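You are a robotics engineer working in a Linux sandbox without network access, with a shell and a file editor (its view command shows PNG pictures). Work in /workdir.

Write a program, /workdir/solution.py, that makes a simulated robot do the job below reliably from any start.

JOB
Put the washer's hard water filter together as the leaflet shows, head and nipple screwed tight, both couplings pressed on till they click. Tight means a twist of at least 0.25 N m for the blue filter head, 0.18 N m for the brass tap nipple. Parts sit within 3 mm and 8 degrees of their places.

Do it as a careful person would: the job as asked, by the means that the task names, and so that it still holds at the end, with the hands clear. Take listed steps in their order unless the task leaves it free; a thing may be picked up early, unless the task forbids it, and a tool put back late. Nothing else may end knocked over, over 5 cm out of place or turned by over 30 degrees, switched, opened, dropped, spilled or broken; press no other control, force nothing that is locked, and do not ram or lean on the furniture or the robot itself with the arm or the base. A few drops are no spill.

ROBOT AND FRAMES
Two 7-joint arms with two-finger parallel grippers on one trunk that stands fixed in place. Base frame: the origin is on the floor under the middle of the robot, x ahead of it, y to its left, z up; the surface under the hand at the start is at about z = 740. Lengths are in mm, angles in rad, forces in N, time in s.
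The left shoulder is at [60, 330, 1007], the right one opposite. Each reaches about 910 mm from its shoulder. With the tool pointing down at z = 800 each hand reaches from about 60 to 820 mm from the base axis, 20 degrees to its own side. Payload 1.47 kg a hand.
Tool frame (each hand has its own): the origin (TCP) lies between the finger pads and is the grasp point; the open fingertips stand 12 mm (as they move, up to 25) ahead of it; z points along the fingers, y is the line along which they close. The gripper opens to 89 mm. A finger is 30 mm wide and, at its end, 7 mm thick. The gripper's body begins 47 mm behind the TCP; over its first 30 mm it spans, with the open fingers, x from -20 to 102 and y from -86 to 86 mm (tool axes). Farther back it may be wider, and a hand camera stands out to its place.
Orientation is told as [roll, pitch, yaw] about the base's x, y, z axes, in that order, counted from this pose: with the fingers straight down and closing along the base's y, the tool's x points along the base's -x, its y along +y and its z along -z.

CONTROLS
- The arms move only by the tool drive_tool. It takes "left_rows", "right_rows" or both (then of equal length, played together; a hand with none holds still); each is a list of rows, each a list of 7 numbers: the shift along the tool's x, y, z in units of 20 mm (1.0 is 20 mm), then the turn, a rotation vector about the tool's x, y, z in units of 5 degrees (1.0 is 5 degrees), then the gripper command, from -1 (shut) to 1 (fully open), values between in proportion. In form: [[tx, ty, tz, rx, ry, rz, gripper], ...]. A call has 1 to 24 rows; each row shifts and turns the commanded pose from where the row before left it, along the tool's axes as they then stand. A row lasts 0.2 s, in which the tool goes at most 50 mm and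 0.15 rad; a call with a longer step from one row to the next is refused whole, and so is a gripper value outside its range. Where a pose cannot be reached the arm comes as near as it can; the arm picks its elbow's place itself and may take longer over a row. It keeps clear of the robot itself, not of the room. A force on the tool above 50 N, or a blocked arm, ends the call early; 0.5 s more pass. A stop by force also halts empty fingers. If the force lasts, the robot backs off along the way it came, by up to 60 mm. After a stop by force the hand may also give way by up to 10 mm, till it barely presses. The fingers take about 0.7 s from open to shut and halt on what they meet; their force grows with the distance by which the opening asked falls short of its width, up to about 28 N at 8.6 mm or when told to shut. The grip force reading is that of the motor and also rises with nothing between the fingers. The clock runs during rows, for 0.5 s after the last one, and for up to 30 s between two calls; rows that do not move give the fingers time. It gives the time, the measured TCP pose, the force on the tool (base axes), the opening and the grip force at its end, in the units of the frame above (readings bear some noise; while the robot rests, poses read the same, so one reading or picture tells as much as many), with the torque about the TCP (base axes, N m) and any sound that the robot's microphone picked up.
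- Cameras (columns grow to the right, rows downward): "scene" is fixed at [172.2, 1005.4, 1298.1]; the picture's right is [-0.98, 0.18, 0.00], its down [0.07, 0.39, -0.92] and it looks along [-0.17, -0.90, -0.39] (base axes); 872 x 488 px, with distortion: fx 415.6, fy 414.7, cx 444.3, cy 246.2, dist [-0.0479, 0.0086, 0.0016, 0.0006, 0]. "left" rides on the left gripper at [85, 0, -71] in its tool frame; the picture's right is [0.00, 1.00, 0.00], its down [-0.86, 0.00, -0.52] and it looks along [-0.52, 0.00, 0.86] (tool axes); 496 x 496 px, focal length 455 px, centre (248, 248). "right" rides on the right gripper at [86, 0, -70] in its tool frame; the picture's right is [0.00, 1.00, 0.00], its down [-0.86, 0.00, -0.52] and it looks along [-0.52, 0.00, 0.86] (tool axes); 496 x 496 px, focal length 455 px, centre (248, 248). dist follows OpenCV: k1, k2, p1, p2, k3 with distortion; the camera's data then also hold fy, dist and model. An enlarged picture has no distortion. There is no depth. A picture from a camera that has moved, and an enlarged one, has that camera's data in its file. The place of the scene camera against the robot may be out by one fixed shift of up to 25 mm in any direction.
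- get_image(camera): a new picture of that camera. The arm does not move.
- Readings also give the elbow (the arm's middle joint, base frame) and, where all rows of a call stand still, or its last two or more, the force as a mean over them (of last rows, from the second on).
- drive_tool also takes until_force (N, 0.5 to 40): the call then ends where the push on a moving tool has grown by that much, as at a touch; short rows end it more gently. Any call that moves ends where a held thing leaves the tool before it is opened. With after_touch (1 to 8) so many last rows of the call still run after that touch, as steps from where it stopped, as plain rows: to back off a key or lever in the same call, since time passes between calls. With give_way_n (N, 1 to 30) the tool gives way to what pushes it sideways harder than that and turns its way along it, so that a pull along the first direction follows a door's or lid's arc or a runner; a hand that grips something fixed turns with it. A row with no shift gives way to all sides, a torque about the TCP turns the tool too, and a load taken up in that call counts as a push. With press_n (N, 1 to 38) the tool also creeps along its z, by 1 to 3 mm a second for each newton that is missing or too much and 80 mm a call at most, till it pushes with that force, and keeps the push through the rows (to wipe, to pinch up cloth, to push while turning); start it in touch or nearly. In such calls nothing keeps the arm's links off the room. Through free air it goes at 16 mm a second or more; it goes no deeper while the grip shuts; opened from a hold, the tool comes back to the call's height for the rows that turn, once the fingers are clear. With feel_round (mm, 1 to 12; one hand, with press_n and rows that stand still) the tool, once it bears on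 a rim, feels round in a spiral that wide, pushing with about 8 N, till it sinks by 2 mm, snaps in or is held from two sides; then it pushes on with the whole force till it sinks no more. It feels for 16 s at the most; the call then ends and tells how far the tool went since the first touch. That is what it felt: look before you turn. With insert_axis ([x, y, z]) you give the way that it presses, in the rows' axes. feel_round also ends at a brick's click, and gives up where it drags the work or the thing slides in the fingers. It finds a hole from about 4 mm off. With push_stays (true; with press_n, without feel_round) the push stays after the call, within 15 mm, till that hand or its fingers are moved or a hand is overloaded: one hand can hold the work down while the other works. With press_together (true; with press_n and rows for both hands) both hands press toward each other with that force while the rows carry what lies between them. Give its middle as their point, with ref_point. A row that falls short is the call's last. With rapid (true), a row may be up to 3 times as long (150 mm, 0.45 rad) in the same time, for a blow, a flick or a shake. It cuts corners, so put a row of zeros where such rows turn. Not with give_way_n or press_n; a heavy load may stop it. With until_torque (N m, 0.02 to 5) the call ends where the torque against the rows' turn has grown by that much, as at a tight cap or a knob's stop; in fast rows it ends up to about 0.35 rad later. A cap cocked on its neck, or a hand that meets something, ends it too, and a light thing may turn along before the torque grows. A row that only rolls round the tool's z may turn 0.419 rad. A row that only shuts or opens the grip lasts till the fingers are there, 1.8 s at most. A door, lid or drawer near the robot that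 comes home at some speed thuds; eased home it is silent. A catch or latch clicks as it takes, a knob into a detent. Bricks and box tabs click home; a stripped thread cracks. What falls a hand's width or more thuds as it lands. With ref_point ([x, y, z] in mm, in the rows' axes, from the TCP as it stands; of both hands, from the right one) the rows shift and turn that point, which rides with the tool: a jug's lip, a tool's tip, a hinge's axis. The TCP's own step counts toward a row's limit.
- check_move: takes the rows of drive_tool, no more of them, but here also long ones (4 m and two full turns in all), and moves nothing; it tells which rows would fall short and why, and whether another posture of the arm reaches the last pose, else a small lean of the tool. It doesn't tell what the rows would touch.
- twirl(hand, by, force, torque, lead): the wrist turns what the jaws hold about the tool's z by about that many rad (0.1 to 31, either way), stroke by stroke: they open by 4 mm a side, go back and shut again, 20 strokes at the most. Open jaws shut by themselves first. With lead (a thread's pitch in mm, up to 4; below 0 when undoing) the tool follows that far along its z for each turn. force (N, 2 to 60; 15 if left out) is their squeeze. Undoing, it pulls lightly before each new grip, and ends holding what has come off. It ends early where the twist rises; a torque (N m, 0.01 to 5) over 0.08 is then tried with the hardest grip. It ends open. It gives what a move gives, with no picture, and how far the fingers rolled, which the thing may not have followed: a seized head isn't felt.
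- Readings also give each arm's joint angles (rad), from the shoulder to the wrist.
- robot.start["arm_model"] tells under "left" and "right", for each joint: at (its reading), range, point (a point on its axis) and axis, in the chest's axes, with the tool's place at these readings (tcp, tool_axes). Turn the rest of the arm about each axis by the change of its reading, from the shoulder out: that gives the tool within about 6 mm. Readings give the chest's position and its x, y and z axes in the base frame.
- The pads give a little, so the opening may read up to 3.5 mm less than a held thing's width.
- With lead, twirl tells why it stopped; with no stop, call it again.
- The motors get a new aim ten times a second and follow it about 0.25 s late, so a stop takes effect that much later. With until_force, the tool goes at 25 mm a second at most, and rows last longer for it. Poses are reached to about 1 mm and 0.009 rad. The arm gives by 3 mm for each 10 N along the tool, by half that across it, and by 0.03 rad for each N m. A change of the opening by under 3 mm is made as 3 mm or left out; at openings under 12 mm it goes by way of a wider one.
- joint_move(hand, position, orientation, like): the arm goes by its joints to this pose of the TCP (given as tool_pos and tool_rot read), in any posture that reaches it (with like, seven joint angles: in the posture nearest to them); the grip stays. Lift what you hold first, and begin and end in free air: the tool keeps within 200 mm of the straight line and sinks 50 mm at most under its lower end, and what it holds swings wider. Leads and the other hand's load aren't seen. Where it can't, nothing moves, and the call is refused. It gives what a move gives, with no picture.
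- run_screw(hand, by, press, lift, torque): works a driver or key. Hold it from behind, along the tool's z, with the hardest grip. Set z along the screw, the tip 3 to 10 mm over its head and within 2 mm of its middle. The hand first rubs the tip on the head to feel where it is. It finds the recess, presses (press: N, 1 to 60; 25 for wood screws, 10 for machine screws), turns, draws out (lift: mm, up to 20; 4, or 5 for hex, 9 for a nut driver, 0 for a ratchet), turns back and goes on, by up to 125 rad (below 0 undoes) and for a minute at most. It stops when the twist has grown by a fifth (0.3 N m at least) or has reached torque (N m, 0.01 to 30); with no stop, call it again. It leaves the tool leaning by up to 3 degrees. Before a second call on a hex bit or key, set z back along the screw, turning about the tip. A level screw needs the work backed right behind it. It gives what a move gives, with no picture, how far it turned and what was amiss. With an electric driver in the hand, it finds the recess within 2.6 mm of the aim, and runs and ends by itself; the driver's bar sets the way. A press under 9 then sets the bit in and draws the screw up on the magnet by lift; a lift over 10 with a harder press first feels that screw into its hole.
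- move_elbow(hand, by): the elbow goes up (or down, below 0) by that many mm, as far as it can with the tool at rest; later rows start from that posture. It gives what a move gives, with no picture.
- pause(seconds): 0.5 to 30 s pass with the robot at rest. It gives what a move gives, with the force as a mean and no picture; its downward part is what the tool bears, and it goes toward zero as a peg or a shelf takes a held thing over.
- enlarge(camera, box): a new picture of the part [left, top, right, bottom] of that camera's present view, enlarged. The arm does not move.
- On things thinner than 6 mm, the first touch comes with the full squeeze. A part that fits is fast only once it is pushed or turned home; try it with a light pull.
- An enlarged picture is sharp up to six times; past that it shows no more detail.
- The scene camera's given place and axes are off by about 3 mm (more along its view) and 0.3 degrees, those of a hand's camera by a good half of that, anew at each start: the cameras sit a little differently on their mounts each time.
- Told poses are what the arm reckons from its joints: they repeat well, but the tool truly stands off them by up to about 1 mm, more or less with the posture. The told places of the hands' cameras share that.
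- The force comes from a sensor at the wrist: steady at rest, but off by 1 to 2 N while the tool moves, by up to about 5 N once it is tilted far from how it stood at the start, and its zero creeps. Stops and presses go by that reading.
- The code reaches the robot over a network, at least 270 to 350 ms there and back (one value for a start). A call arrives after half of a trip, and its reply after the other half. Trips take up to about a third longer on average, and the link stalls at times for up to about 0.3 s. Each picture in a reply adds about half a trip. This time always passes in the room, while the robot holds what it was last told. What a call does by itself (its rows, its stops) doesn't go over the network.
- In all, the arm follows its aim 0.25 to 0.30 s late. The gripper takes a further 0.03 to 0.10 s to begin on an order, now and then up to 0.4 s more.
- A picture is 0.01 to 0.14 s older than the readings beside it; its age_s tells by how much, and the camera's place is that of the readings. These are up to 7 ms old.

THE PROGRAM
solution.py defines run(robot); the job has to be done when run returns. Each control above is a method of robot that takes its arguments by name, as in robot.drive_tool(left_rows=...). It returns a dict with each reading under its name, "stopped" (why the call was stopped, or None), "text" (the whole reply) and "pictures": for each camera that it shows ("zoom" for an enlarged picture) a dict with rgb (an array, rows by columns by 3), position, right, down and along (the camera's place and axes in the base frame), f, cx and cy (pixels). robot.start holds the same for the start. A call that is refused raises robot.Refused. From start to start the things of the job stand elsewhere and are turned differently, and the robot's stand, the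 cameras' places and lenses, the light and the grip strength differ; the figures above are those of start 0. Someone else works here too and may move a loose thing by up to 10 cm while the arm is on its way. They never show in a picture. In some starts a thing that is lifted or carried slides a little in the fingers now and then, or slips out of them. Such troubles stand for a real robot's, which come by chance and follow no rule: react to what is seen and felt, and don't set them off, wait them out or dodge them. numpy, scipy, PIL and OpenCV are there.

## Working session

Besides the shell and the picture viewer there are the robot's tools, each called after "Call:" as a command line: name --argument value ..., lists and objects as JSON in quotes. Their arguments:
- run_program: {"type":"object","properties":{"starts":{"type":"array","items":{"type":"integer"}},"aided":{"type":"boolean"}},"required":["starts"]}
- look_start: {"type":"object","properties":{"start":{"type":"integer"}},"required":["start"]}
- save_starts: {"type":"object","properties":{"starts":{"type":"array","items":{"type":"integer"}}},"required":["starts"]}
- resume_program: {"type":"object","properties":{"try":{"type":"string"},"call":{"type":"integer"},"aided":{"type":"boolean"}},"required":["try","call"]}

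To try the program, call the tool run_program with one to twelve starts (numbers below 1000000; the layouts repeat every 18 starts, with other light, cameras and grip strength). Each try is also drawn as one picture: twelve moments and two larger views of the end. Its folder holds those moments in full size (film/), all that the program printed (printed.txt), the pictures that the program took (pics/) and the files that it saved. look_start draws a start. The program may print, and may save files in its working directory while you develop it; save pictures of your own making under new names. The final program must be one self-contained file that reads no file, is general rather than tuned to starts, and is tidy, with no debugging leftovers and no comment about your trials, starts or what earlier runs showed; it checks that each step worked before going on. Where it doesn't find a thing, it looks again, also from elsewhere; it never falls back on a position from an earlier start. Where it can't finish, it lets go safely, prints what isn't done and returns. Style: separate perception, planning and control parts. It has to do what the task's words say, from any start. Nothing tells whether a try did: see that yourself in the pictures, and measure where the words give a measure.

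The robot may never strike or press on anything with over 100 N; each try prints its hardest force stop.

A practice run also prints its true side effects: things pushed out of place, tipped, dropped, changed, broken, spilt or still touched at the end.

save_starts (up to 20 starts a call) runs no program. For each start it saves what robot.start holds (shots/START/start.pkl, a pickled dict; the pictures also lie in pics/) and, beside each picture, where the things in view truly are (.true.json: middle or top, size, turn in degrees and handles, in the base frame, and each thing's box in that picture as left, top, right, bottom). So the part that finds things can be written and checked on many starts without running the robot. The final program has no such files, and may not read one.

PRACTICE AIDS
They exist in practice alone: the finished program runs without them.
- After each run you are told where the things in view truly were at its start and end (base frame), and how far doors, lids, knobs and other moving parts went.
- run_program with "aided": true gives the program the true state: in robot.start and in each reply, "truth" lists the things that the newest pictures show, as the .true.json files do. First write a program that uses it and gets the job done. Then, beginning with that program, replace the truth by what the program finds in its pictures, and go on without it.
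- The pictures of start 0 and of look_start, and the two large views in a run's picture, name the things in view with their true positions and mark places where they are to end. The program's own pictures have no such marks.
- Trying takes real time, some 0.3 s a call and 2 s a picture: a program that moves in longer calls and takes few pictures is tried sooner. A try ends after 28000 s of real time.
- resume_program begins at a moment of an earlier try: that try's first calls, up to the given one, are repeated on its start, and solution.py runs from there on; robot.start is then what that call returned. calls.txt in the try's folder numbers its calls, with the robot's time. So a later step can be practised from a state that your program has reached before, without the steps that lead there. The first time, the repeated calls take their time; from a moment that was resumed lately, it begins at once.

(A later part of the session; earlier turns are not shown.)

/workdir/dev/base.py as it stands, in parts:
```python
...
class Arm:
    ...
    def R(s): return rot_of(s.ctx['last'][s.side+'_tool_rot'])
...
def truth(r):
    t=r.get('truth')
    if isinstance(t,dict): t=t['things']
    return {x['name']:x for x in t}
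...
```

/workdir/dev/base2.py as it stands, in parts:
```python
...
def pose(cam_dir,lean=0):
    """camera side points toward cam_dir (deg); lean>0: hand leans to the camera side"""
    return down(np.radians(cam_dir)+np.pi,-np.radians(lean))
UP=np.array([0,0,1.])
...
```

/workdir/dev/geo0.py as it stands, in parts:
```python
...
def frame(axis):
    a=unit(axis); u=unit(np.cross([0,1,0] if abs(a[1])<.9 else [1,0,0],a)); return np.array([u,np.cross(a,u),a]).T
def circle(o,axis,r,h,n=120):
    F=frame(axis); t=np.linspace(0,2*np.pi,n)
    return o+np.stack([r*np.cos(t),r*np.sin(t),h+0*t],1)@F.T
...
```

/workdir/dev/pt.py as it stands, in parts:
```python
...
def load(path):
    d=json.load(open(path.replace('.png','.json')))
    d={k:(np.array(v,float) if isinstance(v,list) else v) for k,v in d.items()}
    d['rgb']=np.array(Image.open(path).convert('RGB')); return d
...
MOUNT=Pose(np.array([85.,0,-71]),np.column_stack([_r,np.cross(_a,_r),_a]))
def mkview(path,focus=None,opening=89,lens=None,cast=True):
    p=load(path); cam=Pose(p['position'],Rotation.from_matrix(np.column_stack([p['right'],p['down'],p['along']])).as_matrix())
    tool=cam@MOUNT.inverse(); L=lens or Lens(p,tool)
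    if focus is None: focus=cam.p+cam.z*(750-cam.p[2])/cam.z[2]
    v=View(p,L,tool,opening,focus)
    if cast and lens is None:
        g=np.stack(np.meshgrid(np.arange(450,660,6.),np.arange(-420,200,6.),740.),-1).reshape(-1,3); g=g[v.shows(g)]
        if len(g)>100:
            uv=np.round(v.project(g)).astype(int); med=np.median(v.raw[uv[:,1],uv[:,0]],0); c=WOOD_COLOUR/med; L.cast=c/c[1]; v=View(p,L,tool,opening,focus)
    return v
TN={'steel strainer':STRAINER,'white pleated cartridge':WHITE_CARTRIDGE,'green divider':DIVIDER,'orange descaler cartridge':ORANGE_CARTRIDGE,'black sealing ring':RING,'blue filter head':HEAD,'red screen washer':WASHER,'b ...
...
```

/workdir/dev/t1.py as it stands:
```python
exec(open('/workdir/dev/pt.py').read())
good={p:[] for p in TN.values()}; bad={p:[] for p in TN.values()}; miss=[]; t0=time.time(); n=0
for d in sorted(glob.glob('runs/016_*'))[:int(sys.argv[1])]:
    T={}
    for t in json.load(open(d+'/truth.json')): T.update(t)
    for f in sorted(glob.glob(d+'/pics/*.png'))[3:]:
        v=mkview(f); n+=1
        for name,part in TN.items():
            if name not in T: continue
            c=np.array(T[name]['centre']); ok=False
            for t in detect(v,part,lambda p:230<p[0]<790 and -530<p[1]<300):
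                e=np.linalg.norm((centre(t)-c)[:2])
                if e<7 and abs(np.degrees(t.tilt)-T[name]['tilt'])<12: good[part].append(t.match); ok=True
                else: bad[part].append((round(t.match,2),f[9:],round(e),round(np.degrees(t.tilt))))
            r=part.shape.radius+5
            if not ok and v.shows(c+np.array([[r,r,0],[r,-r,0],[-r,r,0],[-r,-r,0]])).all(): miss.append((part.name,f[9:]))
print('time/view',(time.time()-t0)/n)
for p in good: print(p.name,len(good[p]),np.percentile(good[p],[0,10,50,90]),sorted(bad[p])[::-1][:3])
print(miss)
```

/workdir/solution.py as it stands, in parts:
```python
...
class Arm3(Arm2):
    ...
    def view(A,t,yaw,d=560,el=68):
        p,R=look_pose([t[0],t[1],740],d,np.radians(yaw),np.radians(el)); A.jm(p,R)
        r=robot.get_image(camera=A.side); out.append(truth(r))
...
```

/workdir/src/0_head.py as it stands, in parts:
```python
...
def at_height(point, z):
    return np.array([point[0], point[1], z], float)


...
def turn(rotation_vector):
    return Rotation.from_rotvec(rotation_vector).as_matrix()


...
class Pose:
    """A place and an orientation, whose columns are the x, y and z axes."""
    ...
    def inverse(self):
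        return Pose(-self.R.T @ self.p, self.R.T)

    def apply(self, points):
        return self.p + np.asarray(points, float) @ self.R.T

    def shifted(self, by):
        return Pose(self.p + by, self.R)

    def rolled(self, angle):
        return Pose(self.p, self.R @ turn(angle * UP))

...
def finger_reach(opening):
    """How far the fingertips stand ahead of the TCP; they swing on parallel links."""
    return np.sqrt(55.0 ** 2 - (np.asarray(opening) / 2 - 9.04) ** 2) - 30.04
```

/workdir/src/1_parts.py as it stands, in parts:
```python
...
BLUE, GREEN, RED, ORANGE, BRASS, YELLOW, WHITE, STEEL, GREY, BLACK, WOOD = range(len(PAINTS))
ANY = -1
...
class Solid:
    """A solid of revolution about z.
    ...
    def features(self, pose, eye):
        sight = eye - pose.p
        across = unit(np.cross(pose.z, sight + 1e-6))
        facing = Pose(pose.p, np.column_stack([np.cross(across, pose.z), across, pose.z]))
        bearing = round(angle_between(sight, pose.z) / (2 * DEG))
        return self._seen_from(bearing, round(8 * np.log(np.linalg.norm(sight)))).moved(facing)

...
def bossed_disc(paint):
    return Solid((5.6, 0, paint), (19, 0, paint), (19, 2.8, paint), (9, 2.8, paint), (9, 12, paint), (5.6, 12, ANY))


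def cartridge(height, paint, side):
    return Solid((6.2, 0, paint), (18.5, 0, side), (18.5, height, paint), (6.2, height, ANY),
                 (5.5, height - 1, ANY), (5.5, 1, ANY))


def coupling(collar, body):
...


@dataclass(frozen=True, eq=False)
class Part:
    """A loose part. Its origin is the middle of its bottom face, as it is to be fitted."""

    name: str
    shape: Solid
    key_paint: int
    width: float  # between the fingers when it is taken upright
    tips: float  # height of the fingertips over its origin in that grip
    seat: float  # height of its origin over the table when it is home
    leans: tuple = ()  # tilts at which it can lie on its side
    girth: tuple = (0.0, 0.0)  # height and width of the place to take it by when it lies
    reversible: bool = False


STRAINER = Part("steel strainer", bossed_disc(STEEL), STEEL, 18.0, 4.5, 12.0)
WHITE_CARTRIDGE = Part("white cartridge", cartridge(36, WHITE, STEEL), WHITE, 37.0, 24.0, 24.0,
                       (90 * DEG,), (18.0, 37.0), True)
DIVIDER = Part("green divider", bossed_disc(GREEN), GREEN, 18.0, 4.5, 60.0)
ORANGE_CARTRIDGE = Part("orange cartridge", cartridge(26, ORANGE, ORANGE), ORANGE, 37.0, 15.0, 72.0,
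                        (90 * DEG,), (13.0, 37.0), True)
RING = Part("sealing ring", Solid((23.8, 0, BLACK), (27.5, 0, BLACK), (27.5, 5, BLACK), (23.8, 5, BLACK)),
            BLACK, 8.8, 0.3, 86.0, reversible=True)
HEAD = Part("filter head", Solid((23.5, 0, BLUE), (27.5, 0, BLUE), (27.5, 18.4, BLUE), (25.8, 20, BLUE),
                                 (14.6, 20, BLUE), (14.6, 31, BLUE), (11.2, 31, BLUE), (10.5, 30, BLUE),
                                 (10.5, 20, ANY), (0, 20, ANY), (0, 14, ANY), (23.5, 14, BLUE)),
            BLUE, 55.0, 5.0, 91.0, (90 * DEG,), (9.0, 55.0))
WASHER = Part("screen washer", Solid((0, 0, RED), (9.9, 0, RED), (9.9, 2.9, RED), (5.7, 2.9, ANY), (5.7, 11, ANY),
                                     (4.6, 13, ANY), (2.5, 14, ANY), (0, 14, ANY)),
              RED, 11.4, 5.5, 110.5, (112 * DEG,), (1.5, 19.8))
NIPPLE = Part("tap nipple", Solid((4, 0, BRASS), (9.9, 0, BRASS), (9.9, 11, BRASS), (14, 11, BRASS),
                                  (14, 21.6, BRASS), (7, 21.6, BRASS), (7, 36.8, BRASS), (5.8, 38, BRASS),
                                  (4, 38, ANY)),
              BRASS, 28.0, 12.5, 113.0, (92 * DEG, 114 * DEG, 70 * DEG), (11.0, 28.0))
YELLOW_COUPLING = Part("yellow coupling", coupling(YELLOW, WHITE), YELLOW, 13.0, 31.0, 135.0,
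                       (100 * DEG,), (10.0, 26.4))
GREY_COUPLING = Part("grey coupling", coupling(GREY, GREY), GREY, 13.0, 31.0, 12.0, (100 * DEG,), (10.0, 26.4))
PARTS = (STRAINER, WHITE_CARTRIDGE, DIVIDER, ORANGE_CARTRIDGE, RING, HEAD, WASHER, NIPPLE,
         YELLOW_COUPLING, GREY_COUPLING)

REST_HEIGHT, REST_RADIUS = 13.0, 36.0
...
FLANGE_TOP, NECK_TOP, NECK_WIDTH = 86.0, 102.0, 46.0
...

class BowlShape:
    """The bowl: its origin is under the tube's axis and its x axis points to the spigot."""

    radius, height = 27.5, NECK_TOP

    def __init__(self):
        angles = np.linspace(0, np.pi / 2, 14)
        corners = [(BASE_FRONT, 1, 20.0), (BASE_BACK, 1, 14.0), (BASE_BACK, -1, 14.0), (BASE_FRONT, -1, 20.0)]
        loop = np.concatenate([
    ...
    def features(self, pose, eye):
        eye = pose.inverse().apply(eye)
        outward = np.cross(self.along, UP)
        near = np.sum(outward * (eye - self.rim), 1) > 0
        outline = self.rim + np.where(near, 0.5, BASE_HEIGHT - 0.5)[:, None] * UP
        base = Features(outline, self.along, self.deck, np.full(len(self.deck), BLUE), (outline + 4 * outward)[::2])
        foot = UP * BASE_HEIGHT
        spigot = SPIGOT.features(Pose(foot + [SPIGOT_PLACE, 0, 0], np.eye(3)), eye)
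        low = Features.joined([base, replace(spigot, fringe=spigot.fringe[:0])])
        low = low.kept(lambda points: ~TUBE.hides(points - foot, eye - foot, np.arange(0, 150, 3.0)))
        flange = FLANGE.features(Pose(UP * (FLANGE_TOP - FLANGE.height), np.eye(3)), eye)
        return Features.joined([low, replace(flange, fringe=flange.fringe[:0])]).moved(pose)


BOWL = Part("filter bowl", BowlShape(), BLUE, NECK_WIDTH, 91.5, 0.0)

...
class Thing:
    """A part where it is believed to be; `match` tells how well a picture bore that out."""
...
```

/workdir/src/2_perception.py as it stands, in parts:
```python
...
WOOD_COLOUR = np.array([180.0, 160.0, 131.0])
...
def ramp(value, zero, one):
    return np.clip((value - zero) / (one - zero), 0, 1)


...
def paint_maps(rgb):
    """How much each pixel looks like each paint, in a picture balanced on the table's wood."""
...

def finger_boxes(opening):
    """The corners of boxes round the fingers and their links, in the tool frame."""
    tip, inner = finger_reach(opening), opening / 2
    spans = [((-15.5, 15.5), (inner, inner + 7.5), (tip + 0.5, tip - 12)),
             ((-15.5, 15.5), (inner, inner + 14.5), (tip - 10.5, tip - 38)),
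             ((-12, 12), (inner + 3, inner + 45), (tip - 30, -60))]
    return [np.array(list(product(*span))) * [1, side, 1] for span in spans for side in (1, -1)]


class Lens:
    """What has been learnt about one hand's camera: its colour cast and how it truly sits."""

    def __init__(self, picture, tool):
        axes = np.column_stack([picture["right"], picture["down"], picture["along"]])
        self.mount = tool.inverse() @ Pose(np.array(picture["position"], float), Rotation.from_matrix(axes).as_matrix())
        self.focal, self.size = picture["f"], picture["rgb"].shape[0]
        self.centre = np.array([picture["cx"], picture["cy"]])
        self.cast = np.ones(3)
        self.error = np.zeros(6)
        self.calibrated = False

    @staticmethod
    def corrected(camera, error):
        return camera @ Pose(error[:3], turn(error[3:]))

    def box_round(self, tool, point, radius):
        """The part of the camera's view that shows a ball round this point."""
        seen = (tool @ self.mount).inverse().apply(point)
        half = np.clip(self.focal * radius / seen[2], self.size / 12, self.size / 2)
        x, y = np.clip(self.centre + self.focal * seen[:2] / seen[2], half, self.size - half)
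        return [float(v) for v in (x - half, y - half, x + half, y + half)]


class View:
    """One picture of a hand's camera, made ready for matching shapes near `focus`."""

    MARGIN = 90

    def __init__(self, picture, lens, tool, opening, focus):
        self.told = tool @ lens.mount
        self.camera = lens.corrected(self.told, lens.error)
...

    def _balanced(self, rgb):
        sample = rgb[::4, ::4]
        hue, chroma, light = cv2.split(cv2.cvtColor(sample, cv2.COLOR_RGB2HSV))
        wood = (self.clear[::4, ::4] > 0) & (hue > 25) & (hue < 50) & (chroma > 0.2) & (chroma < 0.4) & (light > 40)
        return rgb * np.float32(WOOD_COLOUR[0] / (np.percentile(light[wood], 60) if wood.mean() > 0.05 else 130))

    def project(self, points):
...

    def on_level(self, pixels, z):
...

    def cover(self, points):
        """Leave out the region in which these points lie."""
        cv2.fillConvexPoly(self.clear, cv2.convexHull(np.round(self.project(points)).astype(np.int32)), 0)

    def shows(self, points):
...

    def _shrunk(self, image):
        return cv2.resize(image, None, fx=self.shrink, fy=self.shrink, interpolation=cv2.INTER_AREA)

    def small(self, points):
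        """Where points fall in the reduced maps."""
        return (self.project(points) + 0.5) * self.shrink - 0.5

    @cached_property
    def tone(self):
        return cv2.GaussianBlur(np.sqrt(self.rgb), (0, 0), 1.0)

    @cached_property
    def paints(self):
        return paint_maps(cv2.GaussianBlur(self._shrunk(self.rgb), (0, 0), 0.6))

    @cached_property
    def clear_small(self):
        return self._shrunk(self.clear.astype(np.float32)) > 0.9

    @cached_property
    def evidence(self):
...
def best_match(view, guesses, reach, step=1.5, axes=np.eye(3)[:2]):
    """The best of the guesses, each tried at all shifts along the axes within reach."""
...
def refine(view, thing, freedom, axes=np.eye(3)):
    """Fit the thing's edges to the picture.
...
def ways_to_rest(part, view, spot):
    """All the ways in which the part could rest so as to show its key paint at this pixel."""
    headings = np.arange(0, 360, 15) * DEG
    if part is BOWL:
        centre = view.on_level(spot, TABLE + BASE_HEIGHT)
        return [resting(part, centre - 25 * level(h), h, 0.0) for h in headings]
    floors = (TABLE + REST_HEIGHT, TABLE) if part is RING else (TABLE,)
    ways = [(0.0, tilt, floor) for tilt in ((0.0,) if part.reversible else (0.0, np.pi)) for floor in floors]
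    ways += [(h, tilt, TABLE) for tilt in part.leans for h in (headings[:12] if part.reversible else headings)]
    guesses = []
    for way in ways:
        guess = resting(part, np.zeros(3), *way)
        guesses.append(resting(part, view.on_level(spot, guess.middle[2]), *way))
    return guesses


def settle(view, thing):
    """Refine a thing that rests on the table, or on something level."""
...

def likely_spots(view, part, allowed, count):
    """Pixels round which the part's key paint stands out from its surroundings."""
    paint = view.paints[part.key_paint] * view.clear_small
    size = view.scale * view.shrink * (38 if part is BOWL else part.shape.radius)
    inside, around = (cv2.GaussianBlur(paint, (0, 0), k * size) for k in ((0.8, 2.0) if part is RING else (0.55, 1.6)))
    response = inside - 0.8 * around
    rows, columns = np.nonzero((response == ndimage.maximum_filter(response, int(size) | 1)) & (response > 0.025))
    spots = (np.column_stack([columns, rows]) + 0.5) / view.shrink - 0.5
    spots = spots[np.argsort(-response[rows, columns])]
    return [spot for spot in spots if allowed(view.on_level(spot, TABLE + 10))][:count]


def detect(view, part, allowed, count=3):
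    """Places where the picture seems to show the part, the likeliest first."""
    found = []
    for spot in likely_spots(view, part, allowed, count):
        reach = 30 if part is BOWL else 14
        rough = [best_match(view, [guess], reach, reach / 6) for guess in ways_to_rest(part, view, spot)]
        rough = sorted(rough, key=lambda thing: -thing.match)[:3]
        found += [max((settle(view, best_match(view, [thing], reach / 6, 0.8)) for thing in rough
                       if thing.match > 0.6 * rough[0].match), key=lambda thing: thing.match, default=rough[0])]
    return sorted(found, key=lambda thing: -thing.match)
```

```bash
cd /workdir && python3 - <<'EOF'
import re
s=open('src/1_parts.py').read()
a=s.index('@dataclass(frozen=True, eq=False)\nclass Part:'); b=s.index('class BowlShape:')
s=s[:a]+'''@dataclass(frozen=True, eq=False)
class Part:
    """A part of the filter. Its origin is the middle of its bottom face, as it is to be fitted."""

    name: str
    shape: Solid
    key_paint: int
    width: float = 0.0  # between the fingers when it is taken upright
    tips: float = 0.0  # height of the fingertips over its origin in that grip
    girth: float = 0.0  # between the fingers when it is taken lying
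    lies_at: tuple = ()  # tilts at which it can rest on its side
    reversible: bool = False


STRAINER = Part("steel strainer", bossed_disc(STEEL), STEEL, 18.0, 4.5)
WHITE_CARTRIDGE = Part("white cartridge", cartridge(36, WHITE, STEEL), WHITE, 37.0, 22.0, 37.0, (90 * DEG,), True)
DIVIDER = Part("green divider", bossed_disc(GREEN), GREEN, 18.0, 4.5)
ORANGE_CARTRIDGE = Part("orange cartridge", cartridge(26, ORANGE, ORANGE), ORANGE, 37.0, 13.0, 37.0, (90 * DEG,), True)
RING = Part("sealing ring", Solid((23.8, 0, BLACK), (27.5, 0, BLACK), (27.5, 5, BLACK), (23.8, 5, BLACK)),
            BLACK, 9.0, 1.2, reversible=True)
HEAD = Part("filter head", Solid((23.5, 0, BLUE), (27.5, 0, BLUE), (27.5, 18.4, BLUE), (25.8, 20, BLUE),
                                 (14.6, 20, BLUE), (14.6, 31, BLUE), (11.2, 31, BLUE), (10.5, 30, BLUE),
                                 (10.5, 20, ANY), (0, 20, ANY), (0, 14, ANY), (23.5, 14, BLUE)),
            BLUE, 55.0, 4.0, 55.0, (90 * DEG,))
WASHER = Part("screen washer", Solid((0, 0, RED), (9.9, 0, RED), (9.9, 2.9, RED), (5.7, 2.9, ANY), (5.7, 11, ANY),
                                     (4.6, 13, ANY), (2.5, 14, ANY), (0, 14, ANY)),
              RED, 11.4, 5.5, 19.8, (112 * DEG,))
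NIPPLE = Part("tap nipple", Solid((4, 0, BRASS), (9.9, 0, BRASS), (9.9, 11, BRASS), (14, 11, BRASS),
                                  (14, 21.6, BRASS), (7, 21.6, BRASS), (7, 36.8, BRASS), (5.8, 38, BRASS),
                                  (4, 38, ANY)),
              BRASS, 28.0, 12.0, 28.0, (92 * DEG, 114 * DEG, 70 * DEG))
YELLOW_COUPLING = Part("yellow coupling", coupling(YELLOW, WHITE), YELLOW, 22.2, 18.5, 26.4, (100 * DEG,))
GREY_COUPLING = Part("grey coupling", coupling(GREY, GREY), GREY, 22.2, 18.5, 26.4, (100 * DEG,))

RING_WALL = 23.0  # from the ring's middle to the middle of a grip on its wall
REST_HEIGHT, REST_RADIUS = 13.0, 36.0
BASE_HEIGHT, BASE_HALF_WIDTH, BASE_BACK, BASE_FRONT = 12.0, 29.0, -34.0, 74.0
SPIGOT_PLACE, SPIGOT_TOP = 56.0, 28.0
FLANGE_HEIGHT, NECK_TOP, PORT_TOP = 83.0, 102.0, 122.0
SPIGOT = Part("spigot", Solid((0, 0, ANY), (7, 0, BLUE), (7, 14.8, BLUE), (5.8, 16, BLUE), (4, 16, ANY), (0, 16, ANY)), BLUE)
FLANGE = Part("flange", Solid((23, 0, BLUE), (27.5, 0, BLUE), (27.5, 3, BLUE), (23, 3, ANY)), BLUE)
TUBE = Solid((0, 0, ANY), (23, 0, ANY), (23, 72, ANY), (0, 72, ANY))


'''+s[b:]
s=s.replace("spigot = SPIGOT.features(","spigot = SPIGOT.shape.features(").replace("FLANGE.features(Pose(UP * (FLANGE_TOP - FLANGE.height), np.eye(3)), eye)","FLANGE.shape.features(Pose(UP * FLANGE_HEIGHT, np.eye(3)), eye)")
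s=s.replace('BOWL = Part("filter bowl", BowlShape(), BLUE, NECK_WIDTH, 91.5, 0.0)','''BOWL = Part("filter bowl", BowlShape(), BLUE, 55.0, 74.0)


@dataclass(frozen=True)
class Step:
    """A step of the leaflet. The heights are those of the part's origin over the table."""

    part: Part
    mouth: float  # where it meets the rim of its seat
    lodged: float  # how far the hand can lower it without force
    home: float
    pitch: float = 0.0  # of its thread
    twist: float = 0.0  # N m to tighten it with
    clicks: bool = False


LEAFLET = (
    Step(STRAINER, NECK_TOP, NECK_TOP - STRAINER.tips, 12.0),
    Step(WHITE_CARTRIDGE, NECK_TOP, NECK_TOP - WHITE_CARTRIDGE.tips, 24.0),
    Step(DIVIDER, NECK_TOP, NECK_TOP - DIVIDER.tips, 60.0),
    Step(ORANGE_CARTRIDGE, NECK_TOP, NECK_TOP - ORANGE_CARTRIDGE.tips, 72.0),
    Step(RING, NECK_TOP, NECK_TOP - RING.tips, 86.0),
    Step(HEAD, NECK_TOP, 100.0, 91.0, pitch=3.0, twist=0.35),
    Step(WASHER, PORT_TOP, PORT_TOP - WASHER.tips, 110.5),
    Step(NIPPLE, PORT_TOP, 120.0, 113.0, pitch=1.8, twist=0.26),
    Step(YELLOW_COUPLING, 151.0, 146.0, 135.0, clicks=True),
    Step(GREY_COUPLING, SPIGOT_TOP, 23.0, 12.0, clicks=True),
)''')
open('src/1_parts.py','w').write(s)

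s=open('src/2_perception.py').read()
a=s.index('def finger_boxes'); b=s.index('    def _balanced')
s=s[:a]+'''def finger_boxes(opening):
    """The corners of boxes round the fingers and their links, in the tool frame."""
    tip, inner = finger_reach(opening), opening / 2
    spans = [((-16, 16), (inner - 0.3, inner + 8), (tip + 1, tip - 12)),
             ((-16, 16), (inner - 0.3, inner + 15), (tip - 10, tip - 38)),
             ((-12, 12), (inner + 3, inner + 45), (tip - 30, -60))]
    return [np.array(list(product(*span))) * [1, side, 1] for span in spans for side in (1, -1)]


def camera_pose(picture):
    axes = np.column_stack([picture["right"], picture["down"], picture["along"]])
    return Pose(np.array(picture["position"], float), Rotation.from_matrix(axes).as_matrix())


class Lens:
    """What has been learnt about one hand's camera: its colour cast and how it truly sits."""

    MOUNT_SPREAD = np.array([1.5, 1.5, 2.2, 0.003, 0.003, 0.003])

    def __init__(self, picture, tool):
        self.mount = tool.inverse() @ camera_pose(picture)
        self.focal, self.size = picture["f"], picture["rgb"].shape[0]
        self.centre = np.array([picture["cx"], picture["cy"]])
        self.cast = None
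        self.error = np.zeros(6)
        self.calibrated = False

    @staticmethod
    def corrected(camera, error):
        return camera @ Pose(error[:3], turn(error[3:]))

    def box_round(self, tool, point, radius):
        """The part of the camera's view that shows a ball round this point."""
        seen = (tool @ self.mount).inverse().apply(point)
        half = np.clip(self.focal * radius / seen[2], self.size / 12, self.size / 2)
        x, y = np.clip(self.centre + self.focal * seen[:2] / seen[2], half, self.size - half)
        return [float(v) for v in (x - half, y - half, x + half, y + half)]

    def learn_cast(self, picture):
        """Take the colour cast from a picture whose middle shows mostly table."""
        middle = slice(self.size // 4, 3 * self.size // 4)
        cast = WOOD_COLOUR / np.median(picture["rgb"][middle, middle, :3], axis=(0, 1))
        self.cast = cast / cast[1]

    def calibrate(self, sightings):
        """Find the mounting error that makes views of one point agree; return what is left, in mm."""
        rays = [view.camera.inverse().apply(point) for view, point in sightings]
        height = sightings[0][1][2]

        def misfits(unknowns):
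            cameras = [self.corrected(view.told, unknowns[:6]) for view, _ in sightings]
            return np.concatenate([(camera.p + camera.R @ ray * (height - camera.p[2]) / (camera.R @ ray)[2])[:2]
                                   - unknowns[6:] for camera, ray in zip(cameras, rays)])

        best = least_squares(lambda x: np.concatenate([misfits(x) / 0.15, x[:6] / self.MOUNT_SPREAD]),
                             np.concatenate([np.zeros(6), sightings[0][1][:2]]), x_scale="jac").x
        left_over = float(np.abs(misfits(best)).max())
        if left_over < 0.6:
            self.error, self.calibrated = best[:6], True
        return left_over


class View:
    """One picture of a hand's camera, made ready for matching shapes near `focus`."""

    MARGIN = 90

    def __init__(self, picture, lens, opening, focus):
        self.told = camera_pose(picture)
        self.tool = self.told @ lens.mount.inverse()
        self.camera = lens.corrected(self.told, lens.error)
        self.eye = self.camera.p
        self.focal, self.centre = picture["f"], np.array([picture["cx"], picture["cy"]]) - 0.5
        self.scale = self.focal / np.linalg.norm(focus - self.eye)
        rgb = np.asarray(picture["rgb"], np.float32)[..., :3]
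        self.clear = np.ones(rgb.shape[:2], np.uint8)
        for box in finger_boxes(opening):
            self.cover(self.tool.apply(box), 0.0 if lens.calibrated else 2.5)
        self.rgb = self._balanced(rgb * lens.cast.astype(np.float32))
        self.shrink = min(1.0, 1.6 / self.scale)

'''+s[b:]
s=s.replace('''    def cover(self, points):
        """Leave out the region in which these points lie."""
        cv2''','''    def cover(self, points, margin=0.0):
        """Leave out the region in which these points lie."""
        points = np.concatenate([points + margin * side * axis for axis in self.camera.R.T[:2] for side in (1, -1)])
        cv2''')
s=s.replace("part.leans","part.lies_at")
a=s.index('def likely_spots')
s=s[:a]+'''def likely_spots(view, part, allowed, count):
    """Pixels round which the part's key paint stands out from the table."""
    size = view.scale * view.shrink * (38 if part is BOWL else part.shape.radius)
    paint = (1 - view.paints[WOOD]) * ramp(view.shrunk_light, 150, 90) if part is RING else view.paints[part.key_paint]
    inside, around = (cv2.GaussianBlur(paint * view.clear_small, (0, 0), k * size) for k in (0.55, 1.6))
    response = inside - 0.8 * around
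    on_wood = cv2.GaussianBlur(view.paints[WOOD], (0, 0), size + 12 * view.scale * view.shrink) > 0.25
    rows, columns = np.nonzero((response == ndimage.maximum_filter(response, int(size) | 1)) & (response > 0.025) & on_wood)
    spots = (np.column_stack([columns, rows]) + 0.5) / view.shrink - 0.5
    spots = spots[np.argsort(-response[rows, columns])]
    return [spot for spot in spots if allowed(view.on_level(spot, TABLE + 10))][:count]


def likelihood(thing):
    """A thing's match, less a little where it would have had to be turned over."""
    return thing.match * (0.9 if thing.tilt > 150 * DEG else 1.0)


def detect_at(view, part, spot, reach=14.0):
    """The best way in which the part could rest about this pixel."""
    rough = [best_match(view, [guess], reach, reach / 7) for guess in ways_to_rest(part, view, spot)]
    rough = sorted(rough, key=likelihood, reverse=True)[:3]
    return max([settle(view, best_match(view, [thing], reach / 7, 0.7)) for thing in rough
                if thing.match >= 0.6 * rough[0].match], key=likelihood)


def detect(view, part, allowed, count=3):
    """Places where the picture seems to show the part, the likeliest first."""
    found = [detect_at(view, part, spot, 30.0 if part is BOWL else 14.0)
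             for spot in likely_spots(view, part, allowed, count)]
    return sorted(found, key=likelihood, reverse=True)


def recheck(view, thing):
    """The thing as this picture shows it, if it is still about where it was."""
    if thing.part is BOWL:
        turned = [Thing(BOWL, thing.pose.rolled(angle * DEG)) for angle in (0, -6, 6)]
        return settle(view, best_match(view, turned, 9.0, 1.0))
    as_before = settle(view, best_match(view, [thing], 9.0, 1.0))
    return max(as_before, detect_at(view, thing.part, view.project(thing.middle)), key=likelihood)


def fit_in_hand(view, load):
    """Where a held part sits between the fingers; it may have slid or swung along their pads."""
    pads = view.tool.R
    expected = Thing(load.part, view.tool @ load.pose)
    freedom = np.array([1.0, 0.25, 0.5, 0.004, 0.02, 0.0])
    if load.part is RING:
        freedom = np.array([1.0, 0.8, 0.5, 0.02, 0.02, 0.0])
    kept = refine(view, expected, freedom, pads)
    swung = [turned_about(expected, pads[:, 1] * angle * DEG) for angle in (0, -10, 10, -20, 20)]
    slid = refine(view, best_match(view, swung, 10.0, 1.0, pads.T[::2]), freedom * [4, 1, 8, 1, 5, 0], pads)
    best = slid if slid.match > kept.match + 0.03 else kept
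    return Thing(load.part, view.tool.inverse() @ best.pose, best.match)


def turned_about(thing, rotation_vector):
    rotation = turn(rotation_vector)
    return Thing(thing.part, Pose(thing.middle + rotation @ (thing.pose.p - thing.middle), rotation @ thing.pose.R))


def fit_height(view, thing, low, high):
    """The part, kept on its upright axis, at the height between these that suits the picture best."""
    middle = Thing(thing.part, Pose(at_height(thing.pose.p, TABLE + (low + high) / 2), thing.pose.R))
    guesses = [replace(middle, pose=middle.pose.shifted(UP * z)) for z in np.arange(low - high, high - low + 1, 8.0) / 2]
    return refine(view, best_match(view, guesses, 2.0, 0.5, UP[None]), np.array([0.3, 0.3, 2.0, 0.01, 0.01, 0.0]))


class Room:
    """The table as the pictures show it: its near edge, the wall at its right and what stands on it."""

    CELL = 5.0
    XS, YS = np.arange(150, 1000, CELL), np.arange(-750, 460, CELL)
    LEAFLET_LEAN = 33 * DEG

    def __init__(self):
        self.cells = np.stack(np.broadcast_arrays(self.XS[:, None], self.YS, TABLE), -1)
        self.colours = []
        self.near, self.wall = self.XS[0], -490.0
        self.back = np.full(len(self.YS), 2000.0)
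        self.clutter = []

    def add(self, view):
        pixels = view.project(self.cells).astype(np.float32)
        colour = cv2.remap(cv2.blur(view.rgb, (3, 3)), pixels[..., 0], pixels[..., 1], cv2.INTER_LINEAR)
        self.colours.append(np.where(view.shows(self.cells)[..., None], colour, np.nan))

    @staticmethod
    def _rise(places, layers, within):
        """Where, along the first axis of the layers, the values rise most."""
        steps = np.ma.masked_invalid(np.concatenate([layer[3:] - layer[:-3] for layer in layers], 1))
        rises = np.ma.median(steps, axis=1).filled(0.0) * (steps.count(1) > 20)
        middles = (places[3:] + places[:-3]) / 2
        return float(middles[np.argmax(np.convolve(rises, np.ones(3), "same") * within(middles))])

    def measure(self, things):
        """Work out the bounds; every thing that was found lies inside them."""
        places = np.array([thing.middle[:2] for thing in things])
        light = [np.log(colour[:, self.YS > -450, 0] + 5) for colour in self.colours]
        self.near = self._rise(self.XS, light, lambda x: x < places[:, 0].min() - 15)
        warmth = [np.log((colour[..., 1] + 5) / (colour[..., 2] + 5))[self.XS > self.near + 20].T for colour in self.colours]
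        self.wall = self._rise(self.YS, warmth, lambda y: y < places[:, 1].min() - 15)
        wood = np.max([paint_maps(np.nan_to_num(colour))[WOOD] for colour in self.colours], 0)
        seen = np.any([np.isfinite(colour[..., 0]) for colour in self.colours], 0)
        apart = np.linalg.norm(self.cells[:, :, None, :2] - places, axis=-1).min(-1)
        other = (wood < 0.35) & seen & (apart > 45) & (self.XS[:, None] > self.near + 25) & (self.YS > self.wall + 30)
        large = ndimage.binary_opening(ndimage.binary_closing(other, np.ones((3, 3))), np.ones((14, 14)))
        self.back = ndimage.minimum_filter1d(np.where(large, self.XS[:, None], 2000.0).min(0), 13)
        small = ndimage.binary_opening(other & (apart > 110) & (self.XS[:, None] < self.back - 20), np.ones((3, 3)))
        self.clutter = [(*self.cells[box].mean((0, 1))[:2], self.CELL * np.hypot(*small[box].shape) / 2, TABLE + 40)
                        for box in ndimage.find_objects(ndimage.label(small)[0])]

    def behind(self, points):
        return np.interp(points[..., 1], self.YS, self.back)

    def clearance(self, points):
        """Distance to the wall, or to the leaflet that leans back from its foot."""
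        leaflet = ((self.behind(points) - points[..., 0]) * np.cos(self.LEAFLET_LEAN)
                   + (points[..., 2] - TABLE) * np.sin(self.LEAFLET_LEAN))
        return np.minimum(points[..., 1] - self.wall, leaflet)

    def inset(self, points):
        """How far inside the table's bounds the points lie."""
        return np.minimum.reduce([points[..., 0] - self.near, points[..., 1] - self.wall, self.behind(points) - points[..., 0]])
'''
s=s.replace('''    @cached_property
    def clear_small(self):''','''    @cached_property
    def shrunk_light(self):
        return self._shrunk(self.rgb).max(2)

    @cached_property
    def clear_small(self):''')
open('src/2_perception.py','w').write(s)

s=open('dev/pt.py').read()
a=s.index('def mkview'); b=s.index('TN=')
s=s[:a]+'''def mklens(path):
    p=load(path); L=Lens(p,camera_pose(p)@MOUNT.inverse()); L.learn_cast(p); return L
def mkview(path,focus=None,opening=89,lens=None):
    p=load(path); cam=camera_pose(p); L=lens or mklens(path)
    if focus is None: focus=cam.p+cam.z*(750-cam.p[2])/cam.z[2]
    return View(p,L,opening,focus)
'''+s[b:]
open('dev/pt.py','w').write(s)
EOF
cat > dev/t2.py <<'EOF'
exec(open('/workdir/dev/pt.py').read())
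import pickle
W=[]; rooms={}
for d in sorted(glob.glob('runs/016_*')):
    T={}
    for t in json.load(open(d+'/truth.json')): T.update(t)
    things=[Thing(TN[n],Pose(np.array(t['centre']),np.eye(3))) for n,t in T.items() if n in TN]
    room=Room(); F=sorted(glob.glob(d+'/pics/*.png'))[3:]; L=mklens(F[1])
    for i,f in enumerate(F): room.add(mkview(f,lens=L if i else None))
    room.measure(things)
    P=np.array([t.pose.p for t in things])
    print(d[-2:],room.near,room.wall,'min inset',room.inset(P).min(),'wall gap',P[:,1].min()-room.wall,'clutter',len(room.clutter))
    rooms[int(d[-2:])%18]=(room.near,room.wall,room.back,room.clutter)
    im=np.clip(np.nan_to_num(np.nanmean(room.colours,0))*.9,0,255).astype(np.uint8); im=cv2.resize(im,None,fx=2,fy=2)
    px=lambda x,y:(int((y+750)/2.5+1),int((x-150)/2.5+1))
    cv2.line(im,px(room.near,-750),px(room.near,460),(255,0,0)); cv2.line(im,px(150,room.wall),px(1000,room.wall),(255,0,0))
    cv2.polylines(im,[np.array([px(x,y) for x,y in zip(room.back,room.YS)])],False,(255,0,0))
    for x,y,r,_ in room.clutter: cv2.circle(im,px(x,y),int(r/2.5),(0,255,0))
    W.append(im[::-1,::-1])
Image.fromarray(np.vstack([np.hstack(W[i*4:i*4+4]) for i in range(3)])).save('/tmp/a.png')
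pickle.dump(rooms,open('dev/rooms.pkl','wb'))
EOF
python3 -W ignore dev/t2.py; python3 dev/t1.py 6
```

```text
18 282.5 -597.5 min inset 73.5 wall gap 102.5 clutter 3
19 277.5 -497.5 min inset 88.0 wall gap 171.5 clutter 0
20 327.5 -492.5 min inset 66.5 wall gap 146.5 clutter 0
22 432.5 -592.5 min inset 43.5 wall gap 100.5 clutter 4
23 427.5 -492.5 min inset 64.5 wall gap 64.5 clutter 1
24 377.5 -542.5 min inset 74.5 wall gap 160.5 clutter 2
25 332.5 -497.5 min inset 40.5 wall gap 94.5 clutter 0
26 382.5 -492.5 min inset 84.0 wall gap 136.5 clutter 0
27 277.5 -497.5 min inset 90.0 wall gap 135.5 clutter 0
28 332.5 -492.5 min inset 56.5 wall gap 56.5 clutter 1
29 232.5 -542.5 min inset 34.5 wall gap 129.5 clutter 1
30 327.5 -592.5 min inset 48.5 wall gap 82.5 clutter 4
time/view 2.3832629223664603
steel strainer 14 [0.39 0.46 0.76 0.84] [(0.87, 'start22/pics/008_right.png', 163, 180), (0.84, 'start23/pics/003_left.png', 98, 180), (0.84, 'start19/pics/002_left.png', 398, 180)]
white cartridge 12 [0.63 0.77 0.81 0.87] [(0.7, 'start20/pics/002_left.png', 384, 92), (0.66, 'start18/pics/006_right.png', 173, 0), (0.62, 'start24/pics/011_right.png', 221, 92)]
green divider 15 [0.45 0.77 0.79 0.81] [(0.16, 'start22/pics/006_right.png', 91, 0), (0.15, 'start23/pics/011_right.png', 241, 0)]
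orange cartridge 11 [0.5  0.55 0.88 0.9 ] [(0.59, 'start22/pics/006_right.png', 259, 88), (0.57, 'start22/pics/011_right.png', 259, 86), (0.52, 'start24/pics/008_right.png', 73, 87)]
sealing ring 3 [0.58 0.59 0.6  0.64] [(0.68, 'start18/pics/006_right.png', 10, 0), (0.36, 'start18/pics/006_right.png', 140, 0), (0.33, 'start23/pics/006_right.png', 502, 0)]
filter head 17 [0.5  0.61 0.84 0.85] [(0.49, 'start24/pics/011_right.png', 236, 92), (0.49, 'start24/pics/002_left.png', 317, 89), (0.48, 'start22/pics/008_right.png', 143, 93)]
screen washer 15 [0.65 0.69 0.72 0.75] [(0.31, 'start24/pics/011_right.png', 101, 112), (0.3, 'start22/pics/011_right.png', 347, 112), (0.27, 'start24/pics/008_right.png', 115, 112)]
tap nipple 16 [0.54 0.55 0.68 0.76] [(0.66, 'start20/pics/008_right.png', 336, 0), (0.65, 'start20/pics/011_right.png', 337, 180), (0.65, 'start18/pics/006_right.png', 101, 180)]
yellow coupling 16 [0.35 0.5  0.77 0.8 ] [(0.34, 'start24/pics/011_right.png', 181, 180), (0.34, 'start20/pics/006_right.png', 327, 99), (0.34, 'start19/pics/008_right.png', 182, 180)]
grey coupling 16 [0.58 0.61 0.64 0.69] [(0.48, 'start23/pics/011_right.png', 283, 101), (0.47, 'start24/pics/006_right.png', 367, 99), (0.47, 'start23/pics/006_right.png', 279, 100)]
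filter bowl 16 [0.42 0.65 0.79 0.85] [(0.5, 'start20/pics/006_right.png', 148, 0), (0.48, 'start24/pics/008_right.png', 261, 0), (0.48, 'start20/pics/011_right.png', 167, 0)]
[('sealing ring', 'start18/pics/006_right.png'), ('sealing ring', 'start19/pics/002_left.png'), ('sealing ring', 'start20/pics/002_left.png'), ('steel strainer', 'start20/pics/006_right.png'), ('sealing ring', 'start22/pics/002_left.png'), ('steel strainer', 'start22/pics/006_right.png'), ('sealing ring', 'start22/pics/006_right.png'), ('sealing ring', 'start23/pics/003_left.png'), ('sealing ring', 'start23/pics/006_right.png'), ('sealing ring', 'start24/pics/006_right.png'), ('orange cartridge', 'start24/pics/011_right.png')]
```

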